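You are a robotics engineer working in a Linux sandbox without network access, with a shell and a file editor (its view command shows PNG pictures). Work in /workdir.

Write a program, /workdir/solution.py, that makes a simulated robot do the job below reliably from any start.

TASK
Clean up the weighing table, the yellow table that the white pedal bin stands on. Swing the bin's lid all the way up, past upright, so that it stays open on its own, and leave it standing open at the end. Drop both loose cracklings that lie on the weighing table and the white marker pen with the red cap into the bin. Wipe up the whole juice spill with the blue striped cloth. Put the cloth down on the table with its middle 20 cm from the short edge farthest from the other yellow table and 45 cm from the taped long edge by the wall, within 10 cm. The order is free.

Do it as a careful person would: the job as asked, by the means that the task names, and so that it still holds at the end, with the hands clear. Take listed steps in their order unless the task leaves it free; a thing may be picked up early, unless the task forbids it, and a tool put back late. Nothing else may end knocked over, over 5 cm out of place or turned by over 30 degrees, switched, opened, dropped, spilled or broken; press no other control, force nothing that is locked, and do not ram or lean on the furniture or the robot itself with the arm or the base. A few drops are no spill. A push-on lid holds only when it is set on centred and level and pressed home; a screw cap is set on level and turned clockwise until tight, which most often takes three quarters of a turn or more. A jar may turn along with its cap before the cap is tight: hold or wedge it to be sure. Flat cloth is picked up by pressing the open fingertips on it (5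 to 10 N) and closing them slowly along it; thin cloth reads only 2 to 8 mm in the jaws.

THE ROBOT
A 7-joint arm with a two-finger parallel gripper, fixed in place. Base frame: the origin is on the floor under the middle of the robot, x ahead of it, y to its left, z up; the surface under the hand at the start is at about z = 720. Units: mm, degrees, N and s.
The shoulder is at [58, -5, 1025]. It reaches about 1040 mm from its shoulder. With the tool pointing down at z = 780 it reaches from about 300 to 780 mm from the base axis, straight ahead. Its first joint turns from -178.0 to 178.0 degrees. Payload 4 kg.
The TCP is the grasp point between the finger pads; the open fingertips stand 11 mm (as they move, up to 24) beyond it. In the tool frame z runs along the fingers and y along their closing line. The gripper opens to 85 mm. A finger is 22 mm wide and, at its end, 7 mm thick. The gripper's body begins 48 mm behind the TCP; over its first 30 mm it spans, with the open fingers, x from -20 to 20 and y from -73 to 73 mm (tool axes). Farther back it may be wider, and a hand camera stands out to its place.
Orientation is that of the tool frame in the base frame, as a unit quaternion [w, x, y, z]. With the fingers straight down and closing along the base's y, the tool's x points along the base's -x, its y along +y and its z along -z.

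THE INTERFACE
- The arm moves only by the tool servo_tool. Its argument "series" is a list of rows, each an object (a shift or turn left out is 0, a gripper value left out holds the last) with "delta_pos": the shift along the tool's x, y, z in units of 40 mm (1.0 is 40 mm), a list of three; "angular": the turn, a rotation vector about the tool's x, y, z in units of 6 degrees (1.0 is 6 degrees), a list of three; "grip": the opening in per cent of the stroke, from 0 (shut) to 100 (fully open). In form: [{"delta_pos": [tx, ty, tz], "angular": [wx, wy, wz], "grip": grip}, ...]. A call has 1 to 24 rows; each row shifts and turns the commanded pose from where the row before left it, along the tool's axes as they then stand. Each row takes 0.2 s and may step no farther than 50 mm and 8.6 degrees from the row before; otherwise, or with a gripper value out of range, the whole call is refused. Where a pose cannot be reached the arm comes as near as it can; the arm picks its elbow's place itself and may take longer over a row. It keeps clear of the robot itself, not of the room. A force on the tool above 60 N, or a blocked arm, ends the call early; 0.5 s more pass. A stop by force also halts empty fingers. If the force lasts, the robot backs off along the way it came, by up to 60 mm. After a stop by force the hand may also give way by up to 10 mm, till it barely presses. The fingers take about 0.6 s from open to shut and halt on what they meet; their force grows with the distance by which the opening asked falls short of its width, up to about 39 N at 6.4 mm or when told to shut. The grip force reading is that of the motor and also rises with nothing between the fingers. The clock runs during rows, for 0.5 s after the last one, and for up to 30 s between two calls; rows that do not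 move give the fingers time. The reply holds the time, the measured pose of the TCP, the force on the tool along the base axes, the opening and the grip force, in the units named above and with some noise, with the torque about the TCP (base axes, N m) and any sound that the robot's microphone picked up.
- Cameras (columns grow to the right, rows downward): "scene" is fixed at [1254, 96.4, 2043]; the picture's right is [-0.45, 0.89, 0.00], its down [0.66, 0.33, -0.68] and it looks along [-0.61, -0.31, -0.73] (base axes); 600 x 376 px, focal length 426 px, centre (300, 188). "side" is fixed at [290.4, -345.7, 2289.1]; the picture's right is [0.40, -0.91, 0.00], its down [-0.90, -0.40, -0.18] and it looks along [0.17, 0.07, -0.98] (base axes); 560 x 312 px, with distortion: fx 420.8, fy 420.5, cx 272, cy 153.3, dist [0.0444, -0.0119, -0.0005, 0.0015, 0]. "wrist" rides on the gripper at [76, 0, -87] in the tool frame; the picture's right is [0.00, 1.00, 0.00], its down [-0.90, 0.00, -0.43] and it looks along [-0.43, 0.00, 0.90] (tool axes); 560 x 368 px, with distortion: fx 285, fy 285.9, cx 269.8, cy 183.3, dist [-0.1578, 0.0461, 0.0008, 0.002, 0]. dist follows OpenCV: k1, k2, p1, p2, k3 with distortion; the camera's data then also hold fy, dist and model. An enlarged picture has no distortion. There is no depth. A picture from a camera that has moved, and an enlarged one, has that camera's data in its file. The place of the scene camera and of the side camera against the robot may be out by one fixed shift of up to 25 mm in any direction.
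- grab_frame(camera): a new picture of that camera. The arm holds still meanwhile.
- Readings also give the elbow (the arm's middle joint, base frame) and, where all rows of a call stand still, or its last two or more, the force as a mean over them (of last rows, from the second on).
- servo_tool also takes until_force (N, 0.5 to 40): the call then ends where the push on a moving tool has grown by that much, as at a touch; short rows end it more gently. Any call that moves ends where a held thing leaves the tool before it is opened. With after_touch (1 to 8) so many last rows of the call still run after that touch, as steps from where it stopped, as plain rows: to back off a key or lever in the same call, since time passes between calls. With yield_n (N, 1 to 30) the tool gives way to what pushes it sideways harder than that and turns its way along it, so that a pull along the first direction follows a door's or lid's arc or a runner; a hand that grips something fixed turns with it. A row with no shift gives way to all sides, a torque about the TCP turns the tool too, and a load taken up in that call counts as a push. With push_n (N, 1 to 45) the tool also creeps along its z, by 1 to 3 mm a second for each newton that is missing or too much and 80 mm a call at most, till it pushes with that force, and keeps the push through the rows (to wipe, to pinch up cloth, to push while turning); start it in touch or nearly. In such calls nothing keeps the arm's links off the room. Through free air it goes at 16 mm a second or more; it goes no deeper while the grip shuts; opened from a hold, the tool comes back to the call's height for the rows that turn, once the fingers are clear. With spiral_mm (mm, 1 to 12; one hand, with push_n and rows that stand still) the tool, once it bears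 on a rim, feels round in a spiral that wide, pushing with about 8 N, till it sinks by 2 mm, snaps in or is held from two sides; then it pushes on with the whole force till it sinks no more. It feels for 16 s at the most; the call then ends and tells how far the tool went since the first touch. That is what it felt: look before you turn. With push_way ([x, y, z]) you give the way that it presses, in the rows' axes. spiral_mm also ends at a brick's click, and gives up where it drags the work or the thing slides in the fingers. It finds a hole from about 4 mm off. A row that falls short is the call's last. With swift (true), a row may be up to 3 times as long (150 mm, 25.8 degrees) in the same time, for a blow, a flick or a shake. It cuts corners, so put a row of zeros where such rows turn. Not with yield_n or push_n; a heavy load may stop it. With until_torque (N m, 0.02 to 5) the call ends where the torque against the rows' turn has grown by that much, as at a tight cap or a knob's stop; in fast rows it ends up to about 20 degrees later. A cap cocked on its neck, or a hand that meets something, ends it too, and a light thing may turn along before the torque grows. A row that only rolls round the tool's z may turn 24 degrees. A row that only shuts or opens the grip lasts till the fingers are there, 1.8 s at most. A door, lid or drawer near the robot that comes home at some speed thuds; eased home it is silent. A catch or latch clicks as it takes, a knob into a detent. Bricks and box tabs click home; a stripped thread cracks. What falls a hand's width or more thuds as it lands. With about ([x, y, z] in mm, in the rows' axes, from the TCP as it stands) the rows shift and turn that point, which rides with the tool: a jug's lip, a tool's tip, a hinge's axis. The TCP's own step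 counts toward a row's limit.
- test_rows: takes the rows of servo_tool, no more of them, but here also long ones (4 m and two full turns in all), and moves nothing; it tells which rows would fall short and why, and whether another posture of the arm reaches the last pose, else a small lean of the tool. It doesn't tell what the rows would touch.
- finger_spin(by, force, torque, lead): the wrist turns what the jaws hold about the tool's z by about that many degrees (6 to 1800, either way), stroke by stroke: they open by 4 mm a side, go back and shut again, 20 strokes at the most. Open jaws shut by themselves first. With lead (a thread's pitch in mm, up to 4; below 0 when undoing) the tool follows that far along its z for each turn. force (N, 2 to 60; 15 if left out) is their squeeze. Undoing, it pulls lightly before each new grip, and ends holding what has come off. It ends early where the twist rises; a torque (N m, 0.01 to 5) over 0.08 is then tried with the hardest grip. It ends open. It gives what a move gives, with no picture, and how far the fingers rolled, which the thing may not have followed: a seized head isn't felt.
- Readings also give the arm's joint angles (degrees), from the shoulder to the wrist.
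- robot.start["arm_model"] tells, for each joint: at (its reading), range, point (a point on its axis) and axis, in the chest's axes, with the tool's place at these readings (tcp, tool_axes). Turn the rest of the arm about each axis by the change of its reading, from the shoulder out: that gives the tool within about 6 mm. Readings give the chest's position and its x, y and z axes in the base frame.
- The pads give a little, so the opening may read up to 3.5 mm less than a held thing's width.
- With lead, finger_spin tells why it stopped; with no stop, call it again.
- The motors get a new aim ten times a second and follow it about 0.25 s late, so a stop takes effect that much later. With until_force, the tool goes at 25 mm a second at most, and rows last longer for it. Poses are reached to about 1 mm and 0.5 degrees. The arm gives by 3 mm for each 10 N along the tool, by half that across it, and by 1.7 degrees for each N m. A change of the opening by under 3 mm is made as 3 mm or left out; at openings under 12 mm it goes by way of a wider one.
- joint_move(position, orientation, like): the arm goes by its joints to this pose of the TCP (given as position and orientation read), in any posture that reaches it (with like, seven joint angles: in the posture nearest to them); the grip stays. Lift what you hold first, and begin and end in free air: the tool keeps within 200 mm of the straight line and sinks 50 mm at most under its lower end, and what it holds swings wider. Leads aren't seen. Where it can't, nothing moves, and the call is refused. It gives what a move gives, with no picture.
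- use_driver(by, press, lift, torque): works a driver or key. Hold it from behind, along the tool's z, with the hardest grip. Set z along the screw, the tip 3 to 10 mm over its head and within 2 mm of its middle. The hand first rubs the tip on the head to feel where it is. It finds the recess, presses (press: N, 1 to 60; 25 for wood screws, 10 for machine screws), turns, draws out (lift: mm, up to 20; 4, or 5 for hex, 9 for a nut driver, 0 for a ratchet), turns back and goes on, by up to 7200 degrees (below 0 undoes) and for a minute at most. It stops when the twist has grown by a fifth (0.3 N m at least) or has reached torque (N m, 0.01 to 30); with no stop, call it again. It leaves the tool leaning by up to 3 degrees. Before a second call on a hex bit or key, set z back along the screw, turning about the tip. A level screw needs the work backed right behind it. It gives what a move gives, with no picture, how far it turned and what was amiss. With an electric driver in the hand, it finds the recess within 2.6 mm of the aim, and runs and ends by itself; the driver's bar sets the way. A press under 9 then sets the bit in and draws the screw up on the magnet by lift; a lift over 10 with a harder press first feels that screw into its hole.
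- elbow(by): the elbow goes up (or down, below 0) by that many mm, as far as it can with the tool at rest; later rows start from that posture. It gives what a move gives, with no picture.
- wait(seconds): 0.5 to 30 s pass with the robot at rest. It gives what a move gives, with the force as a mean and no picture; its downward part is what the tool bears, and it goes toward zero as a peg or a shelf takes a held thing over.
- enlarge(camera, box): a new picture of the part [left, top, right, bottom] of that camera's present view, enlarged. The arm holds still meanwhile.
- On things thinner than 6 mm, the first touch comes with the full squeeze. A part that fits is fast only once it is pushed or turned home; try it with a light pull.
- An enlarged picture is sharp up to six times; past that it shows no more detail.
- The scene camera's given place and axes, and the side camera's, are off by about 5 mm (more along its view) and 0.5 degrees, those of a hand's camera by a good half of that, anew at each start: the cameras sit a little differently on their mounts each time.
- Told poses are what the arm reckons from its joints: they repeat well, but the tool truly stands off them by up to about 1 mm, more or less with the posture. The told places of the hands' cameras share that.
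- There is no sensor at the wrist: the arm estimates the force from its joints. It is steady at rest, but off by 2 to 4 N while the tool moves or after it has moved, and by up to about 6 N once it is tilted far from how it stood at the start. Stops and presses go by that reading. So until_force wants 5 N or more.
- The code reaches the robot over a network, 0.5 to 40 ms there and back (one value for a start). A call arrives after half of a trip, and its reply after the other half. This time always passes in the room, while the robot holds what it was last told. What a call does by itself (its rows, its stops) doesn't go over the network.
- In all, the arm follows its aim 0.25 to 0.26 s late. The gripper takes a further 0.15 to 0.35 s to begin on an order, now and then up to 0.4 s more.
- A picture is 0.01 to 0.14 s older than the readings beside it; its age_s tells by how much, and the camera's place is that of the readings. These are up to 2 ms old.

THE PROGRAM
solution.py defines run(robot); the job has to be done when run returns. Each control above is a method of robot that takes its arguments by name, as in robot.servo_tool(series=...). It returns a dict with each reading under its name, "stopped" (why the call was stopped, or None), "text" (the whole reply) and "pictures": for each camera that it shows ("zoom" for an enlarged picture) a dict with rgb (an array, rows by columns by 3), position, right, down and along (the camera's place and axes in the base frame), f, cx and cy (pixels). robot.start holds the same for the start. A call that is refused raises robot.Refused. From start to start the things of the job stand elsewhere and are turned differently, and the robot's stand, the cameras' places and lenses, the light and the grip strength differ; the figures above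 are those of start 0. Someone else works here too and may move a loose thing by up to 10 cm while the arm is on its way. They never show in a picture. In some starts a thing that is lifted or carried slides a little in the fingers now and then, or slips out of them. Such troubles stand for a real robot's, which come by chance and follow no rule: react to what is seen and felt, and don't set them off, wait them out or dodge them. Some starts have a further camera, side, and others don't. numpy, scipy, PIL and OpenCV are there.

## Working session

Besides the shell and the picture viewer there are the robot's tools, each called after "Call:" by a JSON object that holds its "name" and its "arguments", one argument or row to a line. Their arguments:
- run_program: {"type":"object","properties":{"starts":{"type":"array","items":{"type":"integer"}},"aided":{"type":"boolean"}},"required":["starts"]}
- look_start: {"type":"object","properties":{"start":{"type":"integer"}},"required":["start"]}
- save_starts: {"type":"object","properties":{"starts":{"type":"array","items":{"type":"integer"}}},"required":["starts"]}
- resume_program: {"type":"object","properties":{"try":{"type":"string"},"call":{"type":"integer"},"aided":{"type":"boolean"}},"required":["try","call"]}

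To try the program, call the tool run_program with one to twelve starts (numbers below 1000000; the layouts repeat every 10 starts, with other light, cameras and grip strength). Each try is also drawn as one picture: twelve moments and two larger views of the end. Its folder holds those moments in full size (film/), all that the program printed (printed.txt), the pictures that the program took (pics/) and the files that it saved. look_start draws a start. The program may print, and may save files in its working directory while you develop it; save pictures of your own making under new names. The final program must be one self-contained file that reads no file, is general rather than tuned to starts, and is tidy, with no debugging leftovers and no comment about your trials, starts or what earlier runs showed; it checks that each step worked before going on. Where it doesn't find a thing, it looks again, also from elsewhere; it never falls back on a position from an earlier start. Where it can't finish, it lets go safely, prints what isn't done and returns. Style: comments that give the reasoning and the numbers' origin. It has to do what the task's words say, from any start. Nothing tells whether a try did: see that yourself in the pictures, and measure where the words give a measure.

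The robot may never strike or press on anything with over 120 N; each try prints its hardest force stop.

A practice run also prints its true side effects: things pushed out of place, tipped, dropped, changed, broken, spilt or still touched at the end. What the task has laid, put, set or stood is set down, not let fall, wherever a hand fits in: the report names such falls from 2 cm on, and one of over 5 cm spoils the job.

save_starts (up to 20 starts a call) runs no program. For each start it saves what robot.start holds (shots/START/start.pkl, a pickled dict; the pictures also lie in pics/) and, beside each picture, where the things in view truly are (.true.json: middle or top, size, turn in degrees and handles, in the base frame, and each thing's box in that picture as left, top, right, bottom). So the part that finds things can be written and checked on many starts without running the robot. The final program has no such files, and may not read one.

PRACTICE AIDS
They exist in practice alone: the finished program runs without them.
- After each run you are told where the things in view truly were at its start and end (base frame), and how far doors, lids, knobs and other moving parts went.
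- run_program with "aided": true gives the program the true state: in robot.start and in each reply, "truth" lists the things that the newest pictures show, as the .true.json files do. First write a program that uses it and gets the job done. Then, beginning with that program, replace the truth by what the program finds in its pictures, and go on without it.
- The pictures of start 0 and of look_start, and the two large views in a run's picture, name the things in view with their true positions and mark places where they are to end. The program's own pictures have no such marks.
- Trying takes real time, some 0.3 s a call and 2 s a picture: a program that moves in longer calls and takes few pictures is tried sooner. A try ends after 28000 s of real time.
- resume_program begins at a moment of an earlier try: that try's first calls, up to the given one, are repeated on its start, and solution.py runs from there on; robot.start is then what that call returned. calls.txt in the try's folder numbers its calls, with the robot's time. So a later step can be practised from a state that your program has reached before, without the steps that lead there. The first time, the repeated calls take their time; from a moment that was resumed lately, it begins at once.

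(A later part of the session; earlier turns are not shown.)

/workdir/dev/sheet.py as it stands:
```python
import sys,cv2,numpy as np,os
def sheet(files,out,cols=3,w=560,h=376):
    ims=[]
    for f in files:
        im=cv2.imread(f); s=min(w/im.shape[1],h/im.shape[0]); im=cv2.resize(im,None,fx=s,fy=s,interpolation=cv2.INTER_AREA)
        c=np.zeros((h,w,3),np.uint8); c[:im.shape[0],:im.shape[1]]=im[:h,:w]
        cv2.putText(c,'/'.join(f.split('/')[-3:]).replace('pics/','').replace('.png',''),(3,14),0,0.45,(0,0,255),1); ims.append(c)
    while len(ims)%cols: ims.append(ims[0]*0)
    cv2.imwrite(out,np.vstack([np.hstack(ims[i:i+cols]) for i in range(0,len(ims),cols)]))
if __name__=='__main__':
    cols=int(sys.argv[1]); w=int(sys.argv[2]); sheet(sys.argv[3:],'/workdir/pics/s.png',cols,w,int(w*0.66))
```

```bash
cd /workdir && cat src/d_job.py
```

```text
# ---------------------------------------------------------------- the job

OVER_BIN = RIM_Z - TABLE_Z + 85.0  # a gap that clears the rim even if the pen swings down by half its length


class Job:
    """The steps, and what has been found and done so far."""

    def __init__(self, robot):
        self.robot = robot
        self.arm = Arm(robot)
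        self.survey_views = []
        self.table = self.bin = self.goal = self.puddle = None
        self.lid_open = False
        self.hints = {CRACKLING: [], MARKER: []}  # places that are worth a close look
        self.binned = {CRACKLING: 0, MARKER: 0}
        self.cloth_place = None
        self.cloth_hang = None  # how far it hangs below the fingers while it is held
        self.wipe_way = self.wet = self.clutter = None
        self.clean_passes = 0

    def attempt(self, what, step, tries):
        """Do a step, and again from a free hand if it fails. Tell whether it was done."""
        for _ in range(tries):
            try:
                step()
                return True
            except (Failure, self.robot.Refused) as reason:
                print(f"{what}: {reason}")
                self.let_go()
        return False

    def let_go(self):
        """Set down whatever is in the hand and get clear of the table."""
        arm = self.arm
        try:
            if self.table is not None and arm.opening > 1.5 and arm.reply["grasp_force"] > 5.0:
                place = at_height(arm.tips, TABLE_Z)
                if self.table.inset(place) < 10.0 or self.bin.clearance(place) < 120.0:
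                    place = self.lift_place()
                self.travel(arm.pose_over(place, max(arm.tips[2] - TABLE_Z, 40.0)))
                self.travel(arm.pose_over(place, 40.0), step=20.0)
                arm.shift(-UP * 38.0, step=4.0, until_force=7.0)
                arm.grip(60.0)
            if arm.tips[2] < TABLE_Z + 100.0:
                arm.shift(UP * 100.0, step=20.0)
        except (Failure, self.robot.Refused) as reason:
            print(f"getting clear: {reason}")
        self.cloth_hang = None

    # -- moving and looking

    def room(self, poses):
        """The hand's least distance from the bin in these poses."""
        return min(self.bin.clearance(position + HAND_OUTLINE @ axes.T).min() for position, axes in poses)

    def travel(self, goal, **options):
        """Go to a pose: directly, else over the bin, else between it and the base."""
        arm = self.arm
        start = (arm.position, arm.axes)
        over, inside = [], []
        for position, axes in (start, goal):
            bearing, height = arm.bearing(position), max(position[2], TABLE_Z + OVER_BIN + 25.0)
            over.append((arm.polar(bearing, min(arm.radius(position), 500.0), height), axes))
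            inside.append((arm.polar(bearing, 330.0, max(position[2], TABLE_Z + 100.0)), tool_axes(bearing, 0.0)))
        routes = []
        for by_way_of in ([], over, inside):
            stops = [start, *by_way_of, goal]
            routes.append([pose for leg in zip(stops, stops[1:]) for pose in arm.arc(*leg)])
        arm.move(max(routes, key=lambda route: min(self.room(route), 35.0)), **options)

    def look_at(self, place):
        """A wide picture round a place on the table, from above the bin's height."""
        arm = self.arm
        radius = np.clip(arm.radius(place) - 60.0, 340.0, 500.0)
        # The camera is then 550 mm up and 45 mm farther out, and looks back by 25
        # degrees; the place is to show 12 degrees off its axis, away from the fingers.
        lean = max(13.0 + np.degrees(np.arctan2(arm.radius(place) - radius - 45.0, 550.0)), 0.0)
        self.travel((arm.polar(arm.bearing(place), radius, TABLE_Z + 450.0), tool_axes(arm.bearing(place), lean)),
                    opening=STROKE)
        return arm.look()

    def places_to_search(self):
        """Places that cover the part of the table in reach, the nearest to the hand first."""
        table = self.table
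        places = [table.point(along, across)
                  for along in np.linspace(table.ends[0] + 130.0, table.ends[1] - 130.0, 5)
                  for across in np.linspace(table.sides[0] + 110.0, table.sides[1] - 130.0, 3)]
        return sorted((place for place in places if self.arm.radius(place) < 900.0 and self.bin.clearance(place) > 0),
                      key=lambda place: level_distance(place, self.arm.position))

    # -- the survey

    def survey(self):
        """Find the table, the cloth's goal and the bin, and note where the loose things seem to be."""
        arm = self.arm
        fixed = [View(self.robot.grab_frame(camera=name)["pictures"][name])
                 for name in ("scene", "side") if name in self.robot.start["pictures"]]
        grid = Grid(arm.shoulder, 950.0, 10.0)
        cover = yellow_cover(fixed + [arm.look()] + self.survey_views, grid)
        bearings = [60.0, 0.0, -60.0]
        if cover is not None:
            bearings = np.percentile([arm.bearing(point) for point in grid.points[cover]], [90, 55, 20])
        for bearing in sorted(bearings, key=lambda value: abs(value - arm.bearing(arm.position))):
            # Both poses are 200 mm above the bin: one sees the near side of the table, one the far side.
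            for radius, z, lean in ((400.0, RIM_Z + 225.0, 15.0), (450.0, RIM_Z + 265.0, 40.0)):
                arm.square_up(arm.polar(bearing, radius, z), tool_axes(bearing, lean))
                self.survey_views.append(arm.look())
        views = self.survey_views
        self.table = Table(views + fixed)
        self.goal = self.table.cloth_goal(views + fixed)
        middle = spot_bin(views + fixed, self.table)
        if middle is None:
            raise Failure("the bin was not found")
        self.bin = Bin(middle, -level(arm.bearing(middle)))

        grid = Grid(self.table.point(self.table.ends.mean(), self.table.sides.mean()), 750.0, 2.0)
        for kind, hints in self.hints.items():
            sightings = [sighting for view in views for sighting in find_things(kind, view, grid, self.table)]
            for sighting in sorted(sightings, key=lambda sighting: -sighting.score):
                if all(level_distance(sighting.place, hint) > kind.width for hint in hints):
                    hints.append(sighting.place)
        cloths = [cloth for view in views if (cloth := find_cloth(view, grid, self.table)) is not None]
        if cloths:
            self.cloth_place = grid.points[max(cloths, key=np.sum)].mean(axis=0)
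        puddle = find_puddle(views, grid, self.table)
        if puddle is not None:
            self.puddle = grid.points[puddle].mean(axis=0)

    def calibrate(self):
        """Measure how far the hand camera is off its stated place.

        The error turns with the hand, so between two looks half a turn apart the
        puddle, which nobody can move, seems to shift by twice the error.
        """
        if self.puddle is None:
            self.locate_puddle()
        grid = Grid(self.puddle, 120.0, 0.75)
        places = []
        for roll in (90.0, -90.0):
            self.travel(self.arm.pose_over(self.puddle, 130.0, roll), opening=STROKE)
            puddle = find_puddle([self.arm.look()], grid, self.table)
            if puddle is None:
                raise Failure("the puddle did not show from close by")
            places.append(grid.points[puddle].mean(axis=0))
        error = (places[1] - places[0]) / 2
        if np.linalg.norm(error) > 12.0:
            raise Failure("the two looks at the puddle disagree")
        self.arm.camera_error += self.arm.axes.T @ error

    # -- the lid

    def measure_bin(self):
        """Find the lid's middle and its tab from above."""
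        arm, middle = self.arm, self.bin.middle
        views = []
        # The lid's outline is true only from straight above; the second look is
        # from nearer the robot, which shifts the background behind the tab.
        for back, lean in ((105.0, 33.0), (190.0, 40.0)):
            bearing = arm.bearing(middle)
            self.travel((arm.polar(bearing, arm.radius(middle) - back, HINGE_Z + 205.0), tool_axes(bearing, lean)),
                        opening=STROKE)
            views.append(arm.look())
        middle = fit_lid(views[0], middle)
        front = None if middle is None else find_tab(views, middle)
        if front is None:
            self.survey_views = []
            self.survey()
            raise Failure("the lid or its tab did not show from above")
        self.bin = Bin(middle, front)

    def lid_pose(self, angle, radius, below):
        """The shut fingertips' upper corner `radius` from the hinge and `below` the lid's underside.

        The fingers point 42 degrees forward at first, as more would fold the arm
        up, and rise with the lid so that the wrist stays in reach.
        """
        to_tab, outward = self.bin.lid_axes(angle)
        corner = self.bin.hinge + to_tab * radius - outward * below
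        bearing = self.arm.bearing(corner)
        heading = bearing + np.clip(wrapped(heading_of(-self.bin.front) - bearing), -15.0, 15.0)
        axes = tool_axes(heading, 42.0 + 0.28 * max(angle, 0.0))
        return corner - axes @ [11.0, 0.0, tip_reach(0.0)], axes

    def open_lid(self):
        """Hook the shut fingertips under the tab and take it round the hinge."""
        arm = self.arm
        self.measure_bin()
        edge = 2 * BIN_RADIUS
        position, axes = self.lid_pose(0.0, edge + 70.0, 28.0)
        arm.square_up(position + UP * 150.0, axes)
        arm.move([(position, axes)], step=25.0, opening=0.0)
        if not self.bin.tab_in_place(arm.look()):
            arm.shift(UP * 150.0)
            raise Failure("the tab is no longer where it was seen")
        # The corner stays 8 mm off the bin's wall until it is above the rim, then
        # goes in under the lid. The lid is top-heavy from about 85 degrees and
        # settles by itself; pushing it against its stop would rock the bin.
        touched = arm.move([self.lid_pose(0.0, edge + 8.0, 28.0)], step=5.0, until_force=7.0)
        if touched:
            arm.move([(position, axes), (position + UP * 150.0, axes)])
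            raise Failure("the fingers met something in front of the tab")
        angles = np.r_[np.arange(0.0, 84.0, 3.5), np.linspace(84.0, LID_STOP - 1.5, 7)]
        arm.move([self.lid_pose(angle, np.interp(angle, [4.0, 25.0], [edge + 8.0, edge - 5.0]), 0.0)
                  for angle in angles], step=17.0)
        arm.wait(1.0)
        self.check_lid()

    def check_lid(self):
        """Stand back and see that the lid stays open without the hand."""
        arm, middle = self.arm, self.bin.middle
        pose = (arm.polar(arm.bearing(middle), arm.radius(middle) - 170.0, RIM_Z + 220.0),
                tool_axes(arm.bearing(middle), 52.0))
        if self.room([(arm.position, arm.axes)]) < 35.0:
            arm.move([pose], step=25.0)
        else:
            self.travel(pose)
        arm.wait(1.0)
        self.lid_open = self.bin.stands_open(arm.look())
        if not self.lid_open:
            raise Failure("the lid does not stand open")

    # -- the cracklings and the marker

    def nearest(self, kind, view, place):
        """The sighting nearest to a place, as far off as someone may have moved the thing."""
        sightings = find_things(kind, view, Grid(place, 210.0, 1.0), self.table)
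        return min(sightings, key=lambda sighting: level_distance(sighting.place, place), default=None)

    def hand_choices(self, place, gaps, rolls):
        """Tool axes with which the hand can come straight down on a place, clear of the bin."""
        leans = self.arm.leans(place, gaps)
        for lean in (lean for lean in leans if (lean - leans[0]) % 10 == 0):
            choices = [tool_axes(self.arm.bearing(place), lean, roll) for roll in rolls(lean)]
            choices = [axes for axes in choices if self.room([(tcp_over(place, axes, 0.0, 0.0), axes)]) > 15.0]
            if choices:
                return choices
        raise Failure("the hand does not fit beside the bin")

    def look_closely(self, kind, place):
        axes = self.hand_choices(place, [150.0], lambda lean: (0.0, 45.0, -45.0, 90.0, -90.0))[0]
        self.travel((tcp_over(place, axes, 0.0, 150.0), axes), opening=STROKE)
        view = self.arm.look()
        return self.nearest(kind, view, place), view

    def search(self, kind):
        """A close sighting of such a thing, with its picture: where one was last
        seen, or else anywhere on the table."""
        hints, places = self.hints[kind], self.places_to_search()
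        while hints or places:
            if hints:
                sighting, view = self.look_closely(kind, hints.pop(0))
                if sighting is not None:
                    return sighting, view
            else:
                place = places.pop(0)
                seen = find_things(kind, self.look_at(place), Grid(place, 330.0, 1.5), self.table)
                hints.extend(sighting.place for sighting in seen[:3])
        return None, None

    def plan_grasp(self, kind, sighting, view):
        """The tool axes, and the offset from the thing's middle, that leave the
        open fingers the most room from the table's rim and from other things."""
        grid = Grid(sighting.place, 90.0, 1.0)
        top = view.from_above(grid)
        offsets = grid.points - sighting.place
        if kind is MARKER:
            own = np.abs(offsets @ np.cross(UP, sighting.axis)) < kind.width / 2 + 6.0
            slides = (0.0, -12.0, 12.0, -24.0)

            def rolls(lean):
                axis = tool_axes(self.arm.bearing(sighting.place), lean).T @ sighting.axis
                return [roll for roll in (heading_of(axis), heading_of(-axis)) if abs(roll) < 150.0]
        else:
            own = np.linalg.norm(offsets, axis=-1) < kind.width / 2 + 4.0
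            slides = (0.0, -3.0, 3.0)

            def rolls(_):
                return np.arange(-120.0, 121.0, 6.0)

        # The wooden border is flat and harmless, but on the robot's side it has a raised rim.
        flat_border = ((self.table.inset(grid.points) < TABLE_BORDER) & ~top.red & (top.r < 0.8 * top.light)
                       & (grid.points @ self.table.across > self.table.sides[0] + TABLE_BORDER))
        free = grid.distance_to(grid.opened(top.shown & ~top.yellow & ~own & ~flat_border, 5.0))
        pads = np.array([[x, side * (kind.opening / 2 + y), 0.0]
                         for x in (-11.0, 0.0, 11.0) for y in (-4.0, 8.0) for side in (-1, 1)])

        def merit(choice):
            axes, offset = choice
            room = np.minimum(grid.sample(free, sighting.place + offset + pads @ axes.T), 12.0)
            uneven = abs(axes[2, 1]) * kind.opening  # how much higher one fingertip is than the other
            facing_out = axes[:, 0] @ level(self.arm.bearing(sighting.place))
            return room.min() + room.mean() - uneven + facing_out - 0.2 * np.linalg.norm(offset)

        return max(((axes, level(heading_of(axes[:, 0])) * slide)
                    for axes in self.hand_choices(sighting.place, [0.0, 80.0], rolls) for slide in slides), key=merit)

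    def pick(self, kind, sighting, view):
        arm = self.arm
        self.hints[kind].insert(0, sighting.place)
        axes, offset = self.plan_grasp(kind, sighting, view)
        self.travel((tcp_over(sighting.place, axes, 0.0, 80.0), axes))
        # A last look, in case someone has moved it meanwhile.
        again = self.nearest(kind, arm.look(), sighting.place)
        if again is not None:
            self.hints[kind][0] = again.place
        if again is None or level_distance(again.place, sighting.place) > 10.0:
            raise Failure("it is no longer where it was seen")
        place = again.place + offset
        arm.move([(tcp_over(place, axes, kind.opening, kind.height + 8.0), axes)], step=15.0, opening=kind.opening)
        arm.touch_down(kind.height + 18.0)
        # The cloth and the pouches are 3 mm thick; more means that a finger sits on something.
        surface = arm.position[2] - tcp_over(place, axes, arm.opening, 0.0)[2]
        if surface > 6.0:
            raise Failure("a finger came down on top of something")
        # The tips reach farther as they close, and are not to scrape or to nip what lies under the thing.
        arm.shift(UP * (1.5 + tip_reach(kind.width) - tip_reach(kind.opening)))
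        arm.grip(8.0)
        if not 11.0 < arm.opening < kind.width + 8.0:
            arm.grip(kind.opening)
            raise Failure("the fingers did not close on it")
        arm.shift(UP * 45.0, step=12.0, opening=0.0)
        self.require_hold()

    def require_hold(self):
        if self.arm.opening < 7.0:
            raise Failure("it slipped out of the fingers")

    def lift_place(self):
        """Where to rise beside the bin: far from the edges, so that a thing that
        slips from up there stays on the table."""
        ring = [self.bin.middle + level(angle) * (BIN_RADIUS + 140.0) for angle in range(0, 360, 10)]
        limit = max(580.0, min(self.arm.radius(place) for place in ring))
        return max((place for place in ring if self.arm.radius(place) <= limit), key=self.table.inset)

    def carry_to_bin(self, kind):
        """Carry low over the table, rise only beside the bin, and go over its mouth."""
        arm, beside = self.arm, self.lift_place()
        try:
            for place, gap in ((beside, 50.0), (beside, OVER_BIN), (self.bin.middle, OVER_BIN)):
                self.travel(arm.pose_over(place, gap), step=28.0)
                self.require_hold()
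        finally:
            self.hints[kind][0] = at_height(arm.tips, TABLE_Z)
        self.hints[kind].pop(0)

    def look_into_bin(self, kind):
        self.travel(self.arm.pose_over(self.bin.middle, OVER_BIN), opening=STROKE)
        return count_in_bin(kind, self.arm.look(), self.bin.middle)

    def bin_one(self, kind):
        """Get one more thing of this kind into the bin."""
        arm = self.arm
        sighting, view = self.search(kind)
        if sighting is None:
            # It may have slipped out of the fingers over the mouth.
            if self.look_into_bin(kind) <= self.binned[kind]:
                raise Failure("it was found neither on the table nor in the bin")
        else:
            self.pick(kind, sighting, view)
            self.carry_to_bin(kind)
            if not self.bin.mouth_is_dark(arm.look()):
                raise Failure("the bin's open mouth is not under the hand")
            above = (arm.position, arm.axes)
            arm.shift(UP * (RIM_Z - 10.0 - arm.tips[2]), step=25.0)
            arm.grip(65.0, step=20.0)
            heard = "thud" in arm.reply["text"]
            arm.move([above], opening=STROKE)
            if not heard and count_in_bin(kind, arm.look(), self.bin.middle) <= self.binned[kind]:
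                raise Failure("it was neither heard to land nor seen in the bin")
        self.binned[kind] += 1

    def bin_all(self):
        """A thing that fails waits its turn again: another may have been in the fingers' way."""
        waiting = [CRACKLING] * CRACKLING.count + [MARKER] * MARKER.count
        for _ in range(14):
            if not waiting:
                return
            kind = waiting.pop(0)
            if not self.attempt(kind.name, lambda: self.bin_one(kind), 1):
                waiting.append(kind)

    # -- the cloth and the juice

    def locate_puddle(self):
        """Look for the puddle; return the picture that shows it and the grid and cells in it."""
        for place in ([] if self.puddle is None else [self.puddle]) + self.places_to_search():
            view, grid = self.look_at(place), Grid(place, 400.0, 2.0)
            puddle = find_puddle([view], grid, self.table)
            if puddle is not None:
                self.puddle = grid.points[puddle].mean(axis=0)
                return view, grid.points[puddle]
        raise Failure("the juice was not found")

    def locate_cloth(self):
        """Look for the cloth until it lies in the middle of the view; return a grid and its cells."""
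        places = ([] if self.cloth_place is None else [self.cloth_place]) + self.places_to_search()
        for _ in range(len(places) + 2):
            if not places:
                break
            place = places.pop(0)
            grid = Grid(place, 400.0, 2.0)
            cloth = find_cloth(self.look_at(place), grid, self.table)
            if cloth is not None:
                self.cloth_place = grid.points[cloth].mean(axis=0)
                if level_distance(self.cloth_place, place) < 60.0:
                    return grid, cloth
                places.insert(0, self.cloth_place)
        raise Failure("the cloth was not found")

    def take_cloth(self):
        """Pinch the cloth up by its middle, from where it hangs shortest."""
        arm = self.arm
        grid, cloth = self.locate_cloth()
        # Beyond 650 mm the hand could not press straight down.
        merit = grid.distance_to(~cloth) - 0.2 * level_distance(grid.points, self.cloth_place)
        merit = np.minimum(merit, np.maximum(merit - 2.0 * (arm.radius(grid.points) - 650.0), 50.0))
        spot = grid.points[cloth][np.argmax(merit[cloth])]
        axes = self.hand_choices(spot, [0.0, 100.0], lambda lean: (0.0, 90.0, -90.0))[0]
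        self.travel((tcp_over(spot, axes, STROKE, 100.0), axes))
        top = arm.look().from_above(grid)
        now, before = cloth_mask(top, grid) & (self.table.inset(grid.points) > 0), cloth & top.shown
        if (now & before).sum() < 0.65 * (now | before).sum():
            raise Failure("the cloth is no longer where it was seen")
        arm.move([(tcp_over(spot, axes, STROKE, 25.0), axes)], step=20.0)
        arm.touch_down(35.0)
        arm.grip(0.0, step=5.0, push_n=7.0)
        self.require_cloth()
        # Lying open, it will hang as far as its farthest corner; of a heap that is not known.
        lies_open = grid.area(cloth) > 0.75 * CLOTH_SIDE ** 2
        hang = level_distance(grid.points[cloth], spot).max() if lies_open else CLOTH_SIDE
        arm.move([arm.pose_over(spot, hang)], step=18.0)
        self.require_cloth()
        self.cloth_hang = hang

    def require_cloth(self):
        self.cloth_place = at_height(self.arm.tips, TABLE_Z)
        if self.arm.opening < 1.5:
            raise Failure("the cloth is not in the fingers")

    def plan_wipe(self):
        """Choose the way in which to work across the puddle.

        The cloth would catch a pouch and carry it off. Trailed behind the fingers
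        it reaches 200 mm back and 100 mm to either side, but only 25 mm ahead.
        """
        view, self.wet = self.locate_puddle()
        grid = Grid(self.puddle, 400.0, 2.0)
        clutter = find_clutter([view], grid, self.table)
        clutter |= find_clutter(self.survey_views, grid, self.table) & ~view.from_above(grid).shown
        self.clutter = grid.points[clutter]
        cost = 30.0 * np.exp(-grid.distance_to(clutter) / 12.0) + (self.table.inset(grid.points) < 0)

        def swept_cost(way):
            side = np.cross(UP, way)
            ahead, beside = grid.points @ way, grid.points @ side
            return cost[(ahead > (self.wet @ way).min() - 200.0) & (ahead < (self.wet @ way).max() + 35.0)
                        & (beside > (self.wet @ side).min() - 100.0) & (beside < (self.wet @ side).max() + 100.0)].sum()

        self.wipe_way = min((level(heading) for heading in range(0, 360, 5)), key=swept_cost)

    def wipe_once(self):
        """Lay the cloth down trailing, press it to and fro across the wet place
        while advancing, and lift it off backwards."""
        arm, way = self.arm, self.wipe_way
        side = np.cross(UP, way)
        ahead, beside = (self.wet - self.puddle) @ way, (self.wet - self.puddle) @ side
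        # The cloth begins behind the leading finger, so the strokes go on 12 mm
        # past the juice, but end 40 mm short of anything that lies there.
        in_lane = np.abs((self.clutter - self.puddle) @ side) < np.abs(beside).max() + 100.0
        obstacles = (self.clutter[in_lane] - self.puddle) @ way
        last = np.clip(obstacles[obstacles > 0].min(initial=np.inf) - 40.0, ahead.max() - 5.0, ahead.max() + 12.0)
        # The fingertips press a strip 22 mm wide, so strokes 16 mm apart overlap.
        lines = np.linspace(ahead.min(), last, int((last - ahead.min()) / 16.0) + 2)
        corners = [self.puddle + way * line + side * end for i, line in enumerate(lines)
                   for end in (beside.min(), beside.max())[::(-1) ** i]]
        behind = self.puddle + way * (ahead.min() - 130.0)
        lean = max((arm.leans(corner, [0.0])[0] for corner in corners), key=abs)
        roll = (arm.bearing(self.puddle) - heading_of(side) + 90.0) % 180.0 - 90.0  # the jaws close along the way
        axes = tool_axes(arm.bearing(self.puddle), lean, roll)

        def pose(place, gap):
            return tcp_over(place, axes, 0.0, gap), axes

        self.travel(pose(behind, self.cloth_hang), step=22.0)
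        arm.move([pose(behind, 150.0), pose(self.puddle + way * ahead.min(), 18.0)], step=20.0)
        arm.touch_down(28.0)
        gap = arm.position[2] - pose(self.puddle, 0.0)[0][2]
        arm.move([pose(corner, gap) for corner in corners], step=17.0, push_n=7.0)
        arm.move([pose(corners[-1] - way * 45.0, 55.0), pose(behind, self.cloth_hang)], step=20.0)
        self.require_cloth()

    def juice_left(self):
        """The points of juice that show round the wiped place, with the cloth held aside."""
        grid = Grid(self.puddle, level_distance(self.wet, self.puddle).max() + 45.0, 0.7)
        region = ((grid.distance_to(grid.mask_of(self.wet)) < 45.0)
                  & (grid.distance_to(grid.mask_of(self.clutter)) > 25.0)
                  & (self.table.inset(grid.points) > TABLE_BORDER))
        return grid.points[find_wet(self.arm.look_enlarged(grid.points[region]), grid) & region]

    def wipe(self):
        """Wipe until no juice shows, and once more for the film that is too thin to see."""
        if self.wipe_way is None:
            self.plan_wipe()
        self.take_cloth()
        for _ in range(7):
            self.wipe_once()
            left = self.juice_left()
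            self.wet = np.vstack([self.wet, left])
            self.clean_passes = 0 if len(left) else self.clean_passes + 1
            if self.clean_passes == 2:
                return
        raise Failure("juice still shows on the table")

    def put_cloth_down(self):
        """Lower the hanging cloth straight onto the goal, so that it heaps up round the fingers."""
        arm = self.arm
        if self.goal is None:
            raise Failure("the other yellow table was not seen, so the cloth's place is unknown")
        if self.cloth_hang is None:
            self.take_cloth()
        self.travel(arm.pose_over(self.goal, self.cloth_hang), step=22.0)
        arm.move([arm.pose_over(self.goal, 30.0)], step=15.0)
        arm.shift(-UP * 22.0, step=4.0, until_force=7.0)
        arm.grip(70.0, step=12.0)
        self.cloth_hang, self.cloth_place = None, self.goal
        arm.shift(UP * 150.0, step=15.0)
        self.locate_cloth()
        miss = level_distance(self.cloth_place, self.goal)
        if miss > GOAL_TOLERANCE:
            raise Failure(f"the cloth's middle lies {miss:.0f} mm from its place")

    def do(self):
        """Do what can be done, and return what is left undone."""
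        if not self.attempt("survey", self.survey, 2):
            return ["the whole job, as the table or the bin was not found"]
        self.attempt("hand camera", self.calibrate, 2)
        if self.attempt("lid", self.open_lid, 3):
            self.bin_all()
        undone = [f"{kind.count - count} {kind.name} not in the bin"
                  for kind, count in self.binned.items() if count < kind.count]
        if not self.attempt("wiping", self.wipe, 6):
            undone.append("the juice is not wiped up")
        if not self.attempt("cloth", self.put_cloth_down, 4):
            undone.append("the cloth is not in its place")
        if not self.attempt("lid", self.check_lid, 1):
            undone.append("the lid does not stand open")
        return undone


def run(robot):
    undone = Job(robot).do()
    print("Not done: " + "; ".join(undone) if undone else "Done.")
```

Call:
{"name": "run_program", "arguments": {
  "starts": [30,33,35]
}}

```text
start 30: the program ran to its end; ended at 43 s after 33 calls; force stops 0; side effects: bin lid was not taken as far as it goes; picture: runs/010_start30/film.png
truly, at the start (base frame, mm): pedal bin lid middle [599.0, -469.0, 1083.0], turned to -0.0 degrees (shut 0.0, open 94.0); pork crackling middle [391.0, 116.0, 727.0], turned -168.0 degrees; pedal bin middle [600.0, -470.0, 892.0], turned -135.0 degrees; pork crackling middle [374.0, 5.0, 726.0], turned -81.0 degrees; marker pen middle [440.0, 170.0, 729.0], turned -180.0 degrees; dish cloth middle [699.0, -49.0, 721.0], its own corners [[875.0, -185.0, 721.0], [835.0, 116.0, 721.0], [533.0, 81.0, 721.0], [573.0, -219.0, 721.0]], 100% lying open; weighing table top [730.0, -300.0, 720.0], turned 90.0 degrees
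truly, at the end (base frame, mm): pedal bin lid middle [599.0, -469.0, 1083.0], turned to -0.0 degrees (shut 0.0, open 94.0); pork crackling middle [391.0, 116.0, 727.0], turned -168.0 degrees; pedal bin middle [600.0, -470.0, 892.0], turned -135.0 degrees; pork crackling middle [374.0, 5.0, 726.0], turned -81.0 degrees; marker pen middle [440.0, 170.0, 729.0], turned -180.0 degrees; dish cloth middle [699.0, -49.0, 721.0], its own corners [[875.0, -185.0, 721.0], [835.0, 116.0, 721.0], [533.0, 81.0, 721.0], [573.0, -219.0, 721.0]], 100% lying open; weighing table top [730.0, -300.0, 720.0], turned 90.0 degrees; flat pouch middle [481.0, -235.0, 722.0]; pedal middle [494.0, -364.0, 759.0], turned to -0.0 degrees (shut 0.0, open 6.0)
truly, parts that move: pedal bin lid turns from 0 (shut) to 94 (open) degrees: -0 at the start, -0 to -0 on the way, -0 at the end; pedal turns from 0 (shut) to 6 (open) degrees: -0 at the start, -0 to -0 on the way, -0 at the end
lid: the arm fell short of its aim
lid: the arm fell short of its aim
lid: the arm fell short of its aim
wiping: the arm fell short of its aim
wiping: the arm fell short of its aim
wiping: the arm fell short of its aim
wiping: the arm fell short of its aim
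wiping: the arm fell short of its aim
wiping: the arm fell short of its aim
cloth: the arm fell short of its aim
cloth: the arm fell short of its aim
cloth: the arm fell short of its aim
cloth: the arm fell short of its aim
lid: the arm fell short of its aim
Not done: 2 crackling not in the bin; 1 marker not in the bin; the juice is not wiped up; the cloth is not in its place; the lid does not stand open

start 33: the program ran to its end; ended at 42 s after 33 calls; force stops 0; side effects: bin lid was not taken as far as it goes; picture: runs/010_start33/film.png
truly, at the start (base frame, mm): pedal bin lid middle [21.0, -685.0, 1083.0], turned to -0.0 degrees (shut 0.0, open 94.0); pork crackling middle [346.0, -46.0, 727.0], turned -20.0 degrees; pedal bin middle [21.0, -686.0, 892.0], turned -180.0 degrees; pork crackling middle [150.0, -229.0, 726.0], turned 61.0 degrees; marker pen middle [361.0, -120.0, 729.0], turned 135.0 degrees; dish cloth middle [389.0, -458.0, 721.0], its own corners [[417.0, -678.0, 721.0], [602.0, -438.0, 721.0], [364.0, -249.0, 721.0], [180.0, -489.0, 721.0]], 100% lying open; weighing table top [233.0, -658.0, 720.0], turned 45.0 degrees
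truly, at the end (base frame, mm): pedal bin lid middle [21.0, -685.0, 1083.0], turned to -0.0 degrees (shut 0.0, open 94.0); pork crackling middle [346.0, -46.0, 727.0], turned -20.0 degrees; pedal bin middle [21.0, -686.0, 892.0], turned -180.0 degrees; pork crackling middle [150.0, -229.0, 726.0], turned 61.0 degrees; marker pen middle [361.0, -120.0, 729.0], turned 135.0 degrees; dish cloth middle [389.0, -458.0, 721.0], its own corners [[417.0, -678.0, 721.0], [602.0, -438.0, 721.0], [364.0, -249.0, 721.0], [180.0, -489.0, 721.0]], 100% lying open; weighing table top [233.0, -658.0, 720.0], turned 45.0 degrees; flat pouch middle [103.0, -435.0, 722.0]; pedal middle [21.0, -536.0, 759.0], turned to -0.0 degrees (shut 0.0, open 6.0)
truly, parts that move: pedal bin lid turns from 0 (shut) to 94 (open) degrees: -0 at the start, -0 to -0 on the way, -0 at the end; pedal turns from 0 (shut) to 6 (open) degrees: -0 at the start, -0 to -0 on the way, -0 at the end
lid: the arm fell short of its aim
lid: the arm fell short of its aim
lid: the arm fell short of its aim
wiping: the arm fell short of its aim
wiping: the arm fell short of its aim
wiping: the arm fell short of its aim
wiping: the arm fell short of its aim
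wiping: the arm fell short of its aim
wiping: the arm fell short of its aim
cloth: the arm fell short of its aim
cloth: the arm fell short of its aim
cloth: the arm fell short of its aim
cloth: the arm fell short of its aim
lid: the arm fell short of its aim
Not done: 2 crackling not in the bin; 1 marker not in the bin; the juice is not wiped up; the cloth is not in its place; the lid does not stand open

start 35: the program ran to its end; ended at 282 s after 129 calls; force stops 0; side effects: none; picture: runs/010_start35/film.png
truly, at the start (base frame, mm): pedal bin lid middle [499.0, -469.0, 1083.0], turned to -0.0 degrees (shut 0.0, open 94.0); pork crackling middle [304.0, 79.0, 727.0], turned 3.0 degrees; pedal bin middle [500.0, -470.0, 892.0], turned -135.0 degrees; pork crackling middle [276.0, -207.0, 726.0], turned -88.0 degrees; marker pen middle [340.0, 170.0, 729.0], turned -180.0 degrees; dish cloth middle [599.0, -49.0, 721.0], its own corners [[775.0, -185.0, 721.0], [735.0, 116.0, 721.0], [433.0, 81.0, 721.0], [473.0, -219.0, 721.0]], 100% lying open; weighing table top [630.0, -300.0, 720.0], turned 90.0 degrees
truly, at the end (base frame, mm): pedal bin lid middle [605.0, -575.0, 1194.0], turned to 94.0 degrees (shut 0.0, open 94.0); pork crackling middle [553.0, -460.0, 750.0], turned 83.0 degrees; pedal bin middle [500.0, -470.0, 892.0], turned -135.0 degrees; pork crackling middle [531.0, -398.0, 749.0], turned 154.0 degrees; marker pen middle [503.0, -473.0, 753.0], turned 133.0 degrees; dish cloth middle [487.0, 1.0, 735.0], its own corners [[527.0, 2.0, 722.0], [576.0, 80.0, 722.0], [368.0, -8.0, 727.0], [445.0, -26.0, 721.0]], 20% lying open; weighing table top [630.0, -300.0, 720.0], turned 90.0 degrees
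truly, parts that move: pedal bin lid turns from 0 (shut) to 94 (open) degrees: -0 at the start, -0 to 94 on the way, 94 at the end; pedal turns from 0 (shut) to 6 (open) degrees: -0 at the start, -0 to -0 on the way, -0 at the end
Done.
```

```bash
cd /workdir && cat runs/010_start30/trace.txt | head -12; cat runs/010_start30/calls.txt | head -30; cat runs/010_start35/trace.txt
```

```text
  20.0 survey() -> None | tips [ 358.  -345.6 1322.2] w 85.2 q [-47  -5   2  72   0  73   0] goal [565.  50. 720.] bin [ 595.5 -468.5  720. ] hints ['([372.3   4.9 720. ],[386.1 119.4 720. ],[ 422.2 -934.   720. ])', '([436.5 170.4 720. ])'] cloth [691.  -44.4 720. ] puddle [448.4 -26.8 720. ]
  32.3 calibrate() -> None | tips [446.7 -28.3 865. ] w 85.2 q [  38   86  122  114  -72  117 -175] [-1.4 -1.3 -0. ]
  33.1 measure_bin() -> EXC the arm fell short of its aim | tips [446.3 -30.2 867.3] w 85.2 q [  38   86  122  114  -72  117 -176] [ 595.5 -468.5  720. ] 138.8
  33.1 open_lid() -> EXC the arm fell short of its aim | tips [446.3 -30.2 867.3] w 85.2 q [  38   86  122  114  -72  117 -176] 
  33.1 let_go() -> None | tips [446.3 -30.2 867.3] w 85.2 q [  38   86  122  114  -72  117 -176] 
  33.8 measure_bin() -> EXC the arm fell short of its aim | tips [445.9 -32.9 869. ] w 85.2 q [  37   85  122  114  -72  117 -175] [ 595.5 -468.5  720. ] 138.8
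  33.8 open_lid() -> EXC the arm fell short of its aim | tips [445.9 -32.9 869. ] w 85.2 q [  37   85  122  114  -72  117 -175] 
  33.8 let_go() -> None | tips [445.9 -32.9 869. ] w 85.2 q [  37   85  122  114  -72  117 -175] 
  34.5 measure_bin() -> EXC the arm fell short of its aim | tips [446.1 -35.  870.9] w 85.2 q [  37   85  122  114  -72  117 -175] [ 595.5 -468.5  720. ] 138.8
  34.5 open_lid() -> EXC the arm fell short of its aim | tips [446.1 -35.  870.9] w 85.2 q [  37   85  122  114  -72  117 -175] 
  34.5 let_go() -> None | tips [446.1 -35.  870.9] w 85.2 q [  37   85  122  114  -72  117 -175] 
  35.3 plan_wipe() -> EXC the arm fell short of its aim | tips [445.8 -35.3 872.4] w 85.2 q [  37   85  122  114  -72  117 -176] 
1 0.0 s grab_frame
2 0.1 s grab_frame
3 0.1 s grab_frame
4 8.5 s joint_move
5 8.6 s grab_frame
6 10.8 s joint_move
7 10.8 s grab_frame
8 13.2 s joint_move
9 13.3 s grab_frame
10 15.5 s joint_move
11 15.5 s grab_frame
12 17.8 s joint_move
13 17.8 s grab_frame
14 20.0 s joint_move
15 20.1 s grab_frame
16 26.9 s servo_tool
17 26.9 s grab_frame
18 32.3 s servo_tool
19 32.3 s grab_frame
20 33.1 s servo_tool
21 33.8 s servo_tool
22 34.5 s servo_tool
23 35.3 s servo_tool
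24 36.0 s servo_tool
25 36.8 s servo_tool
26 37.5 s servo_tool
27 38.2 s servo_tool
28 39.0 s servo_tool
29 39.7 s servo_tool
30 40.5 s servo_tool
  21.1 survey() -> None | tips [ 310.7 -381.7 1322.2] w 85.3 q [-54  -5   3  72   0  74   0] goal [470.  45. 720.] bin [ 498.  -468.5  720. ] hints ['([ 276.9 -209.   720. ],[303.3  76.2 720. ],[ 319.  -930.3  720. ])', '([341.  168.7 720. ])'] cloth [595.8 -44.3 720. ] puddle [351.3 -28.9 720. ]
  33.4 calibrate() -> None | tips [351.2 -29.3 863.1] w 85.3 q [-61  42 -82 127  50  58  33] [-0.8  0.3 -0. ]
  41.1 measure_bin() -> None | tips [ 372.  -335.  1266.6] w 85.3 q [-131  -17  -55   84  -32   70   27] [ 500.5 -470.7  720. ] 135.0
  63.7 check_lid() -> None | tips [ 397.3 -360.2 1270.7] w 0.0 q [-37 -11   7  94   5  45  -4] 
  63.7 open_lid() -> None | tips [ 397.3 -360.2 1270.7] w 0.0 q [-37 -11   7  94   5  45  -4] 
  66.7 nearest(crackling,View,[ 276.9 -209.   720. ]) -> S([ 274.9 -207.6],0.24) | tips [ 276.3 -208.9  882.9] w 85.3 q [-39  12   6 126  -2  42   2] 
  66.7 plan_grasp(crackling,S([ 274.9 -207.6],0.24),View) -> (arr(3, 3),[ 0. -0.  0.]) | tips [ 276.3 -208.9  882.9] w 85.3 q [-39  12   6 126  -2  42   2] 
  67.7 nearest(crackling,View,[ 274.9 -207.6  720. ]) -> S([ 274.6 -207.9],0.35) | tips [ 276.  -208.6  815.4] w 85.3 q [-42  24   3 127  -2  33  15] 
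  71.5 touch_down(31.0) -> None | tips [ 274.2 -208.   721.3] w 50.5 q [-43  38   2 131  -4  16  16] 
  74.6 grip(8.0) -> None | tips [ 274.1 -208.1  724.4] w 24.3 q [-44  36   2 131  -4  17  16] 
  76.7 pick(crackling,S([ 274.9 -207.6],0.24),View) -> None | tips [ 274.4 -207.8  766.5] w 10.8 q [-42  29   3 130  -3  25  15] 
  94.5 carry_to_bin(crackling) -> None | tips [ 500.5 -471.  1153.8] w 10.5 q [-45  36   6  35  -4  91   2] 
  98.2 grip(65.0) -> None | tips [ 498.5 -469.3 1062.3] w 65.6 q [-45  32   4  59  -2  71   2] 
  99.3 bin_one(crackling) -> None | tips [ 497.5 -468.4 1167.1] w 85.3 q [-46  35   4  35  -3  91   1] 
 104.4 nearest(crackling,View,[303.3  76.2 720. ]) -> S([300.8  75. ],0.22) | tips [304.4  77.2 884.9] w 85.3 q [ -1   9 -21 130   5  43  -6] 
 104.4 plan_grasp(crackling,S([300.8  75. ],0.22),View) -> (arr(3, 3),[0. 0. 0.]) | tips [304.4  77.2 884.9] w 85.3 q [ -1   9 -21 130   5  43  -6] 
 105.5 nearest(crackling,View,[300.8  75.  720. ]) -> S([300.7  74.3],0.22) | tips [302.6  76.6 815.5] w 85.3 q [  2  27 -20 127  12  40 -13] 
 109.1 touch_down(31.0) -> None | tips [301.3  73.5 722.8] w 50.5 q [  8  39 -12 130  18  24 -19] 
 112.5 grip(8.0) -> None | tips [300.6  73.8 724.3] w 24.0 q [  8  39 -12 130  18  25 -18] 
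 113.8 pick(crackling,S([300.8  75. ],0.22),View) -> None | tips [300.7  73.7 768.5] w 22.4 q [  5  31 -16 129  15  34 -16] 
 125.0 carry_to_bin(crackling) -> None | tips [ 500.8 -471.1 1152.4] w 21.3 q [-48  36  -3  35   2  91   0] 
 128.6 grip(65.0) -> None | tips [ 499.6 -469.6 1061.5] w 64.8 q [-49  33  -3  58   2  71  -1] 
 129.7 bin_one(crackling) -> None | tips [ 497.5 -468.  1165.6] w 84.8 q [-48  36  -2  35   1  91   0] 
 135.2 nearest(marker,View,[341.  168.7 720. ]) -> S([337. 168.],1.00) | tips [341.8 168.7 885.6] w 84.8 q [  5  18 -32 120  13  45 -14] 
 135.2 plan_grasp(marker,S([337. 168.],1.00),View) -> (arr(3, 3),[ 0. -0.  0.]) | tips [341.8 168.7 885.6] w 84.8 q [  5  18 -32 120  13  45 -14] 
 136.6 nearest(marker,View,[337. 168. 720.]) -> S([337.  168.3],1.00) | tips [337.  168.6 813.5] w 84.8 q [ 17  26 -18 126  15  30 -47] 
 140.3 touch_down(36.0) -> None | tips [336.9 168.2 720.2] w 40.0 q [ 26  38  -7 130  21  13 -52] 
 143.6 grip(8.0) -> None | tips [336.9 167.9 721.6] w 16.5 q [ 25  37  -8 130  21  13 -52] 
 144.9 pick(marker,S([337. 168.],1.00),View) -> None | tips [338.  167.9 767. ] w 16.5 q [ 21  30 -13 128  18  23 -49] 
 157.5 carry_to_bin(marker) -> None | tips [ 500.2 -470.8 1153.5] w 16.5 q [-50  35  -9  36   6  90  -2] 
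 161.1 grip(65.0) -> None | tips [ 498.5 -469.3 1061.4] w 65.1 q [-53  33 -12  59   8  70  -4] 
 163.0 bin_one(marker) -> None | tips [ 497.5 -467.8 1166.6] w 85.3 q [-51  36 -10  36   7  90  -3] 
 166.5 plan_wipe() -> None | tips [ 397.8  -33.3 1162.4] w 85.3 q [-30   2 -26  82   1  93  -1] way -90 puddle [350.2 -27.8 720. ] n 1246
 168.3 locate_cloth() -> (Grid,arr(401, 401)) | tips [ 540.   -40.1 1160.3] w 85.3 q [-26  14 -29  71   8  82  -7] [598.6 -42.7 720. ]
 174.7 touch_down(35.0) -> None | tips [597.9 -40.3 722.2] w 85.3 q [-15  55 -19  86  23  43 -17] 
 184.4 grip(0.0) -> None | tips [599.  -39.9 721. ] w 3.5 q [-15  53 -19  86  22  44 -17] 
 187.3 take_cloth() -> None | tips [597.4 -41.6 924.7] w 3.2 q [-18  38 -24  74  15  72 -11] 
 196.1 touch_down(28.0) -> None | tips [352.1  15.8 724.1] w 3.5 q [-13  42 -20 123  22  32 -24] 
 211.6 wipe_once() -> None | tips [351.1 145.9 931. ] w 3.2 q [ -2  20 -30 105   3  68 -28] 
 211.6 juice_left() -> arr(1026, 3) | tips [351.1 145.9 931. ] w 3.2 q [ -2  20 -30 105   3  68 -28] 
 218.1 touch_down(28.0) -> None | tips [349.3  60.5 724.6] w 3.5 q [ -6  41 -19 122  18  31 -27] 
 236.1 wipe_once() -> None | tips [351.6 190.1 932. ] w 3.5 q [  7  21 -27 102   2  68 -34] 
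 236.1 juice_left() -> [] | tips [351.6 190.1 932. ] w 3.5 q [  7  21 -27 102   2  68 -34] 
 242.2 touch_down(28.0) -> None | tips [350.2  60.3 723.9] w 3.5 q [ -4  41 -17 122  16  31 -24] 
 260.2 wipe_once() -> None | tips [350.8 191.2 931.7] w 3.2 q [  8  21 -25 102   2  68 -34] 
 260.2 juice_left() -> [] | tips [350.8 191.2 931.7] w 3.2 q [  8  21 -25 102   2  68 -34] 
 271.7 grip(70.0) -> None | tips [471.2  44.1 739.2] w 69.9 q [ -2  41 -12 113  19  28 -17] 
 276.6 locate_cloth() -> (Grid,arr(401, 401)) | tips [ 412.9   40.3 1161. ] w 85.3 q [-15  -5 -18  90  -2  80   2] [495.3   9.2 720. ]
 276.6 put_cloth_down() -> None | tips [ 412.9   40.3 1161. ] w 85.3 q [-15  -5 -18  90  -2  80   2] 
 281.8 check_lid() -> None | tips [ 391.  -352.  1277.4] w 85.3 q [-39 -11   6  95   3  45  -2] 
```

View /workdir/runs/010_start35/film.png

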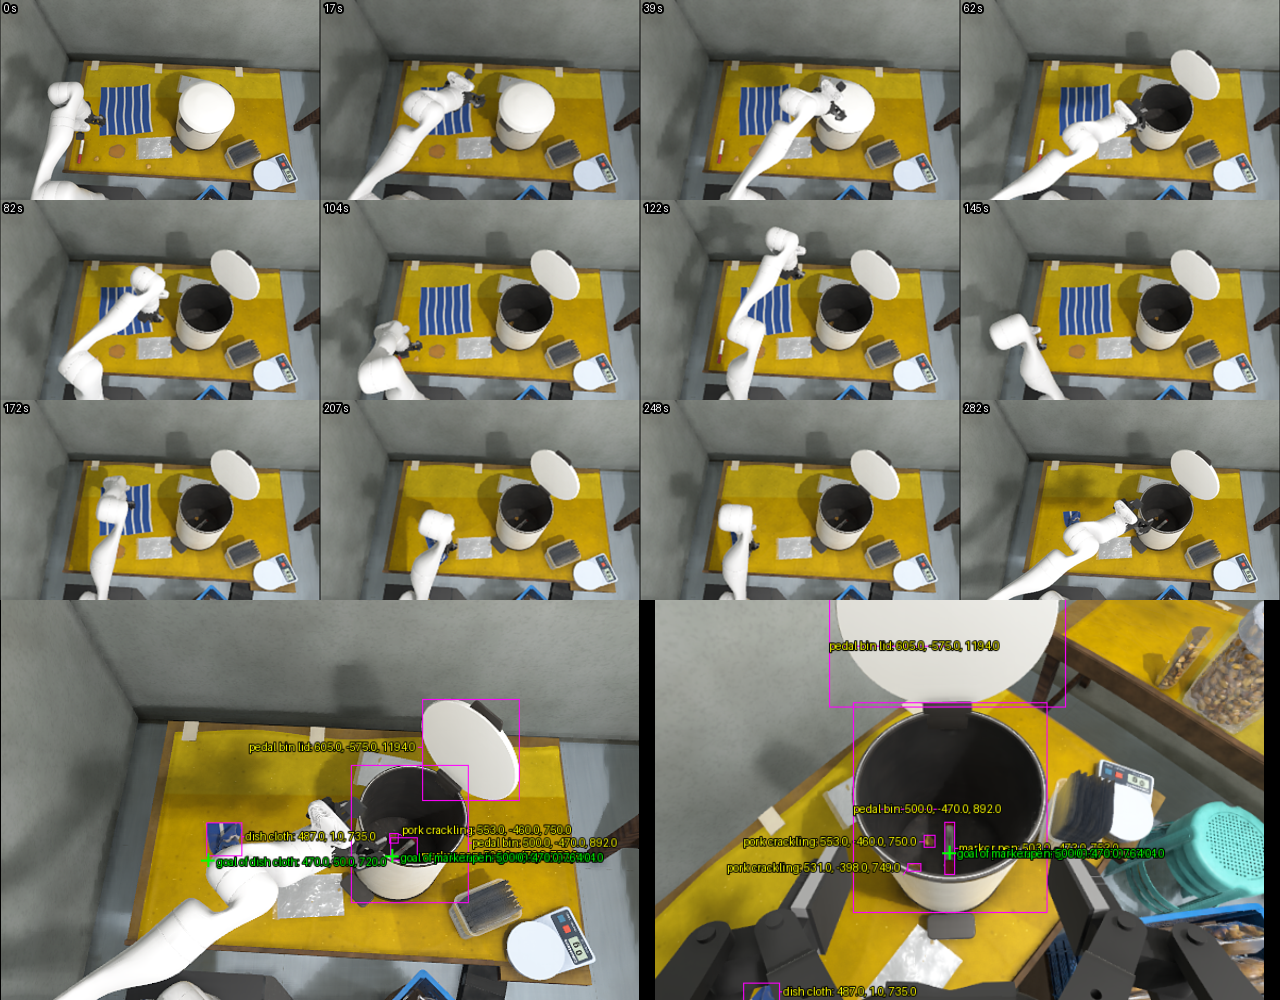

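```bash
cd /workdir && ls runs/010_start35/pics | grep png | tr '\n' ' '; python3 dev/sheet.py 3 520 $(ls runs/010_start35/pics/*.png | tail -11)
```

```text
000_scene.png 000_side.png 000_wrist.png 001_scene.png 002_side.png 003_wrist.png 006_wrist.png 008_wrist.png 010_wrist.png 013_wrist.png 015_wrist.png 017_wrist.png 020_wrist.png 023_wrist.png 026_wrist.png 028_wrist.png 032_wrist.png 041_wrist.png 043_wrist.png 046_wrist.png 060_wrist.png 066_wrist.png 068_wrist.png 079_wrist.png 085_wrist.png 088_wrist.png 099_wrist.png 105_wrist.png 107_wrist.png 109_wrist.png 125_wrist.png 126_zoom.png 136_wrist.png 137_zoom.png 146_wrist.png 147_zoom.png 156_wrist.png 159_wrist.png 
```

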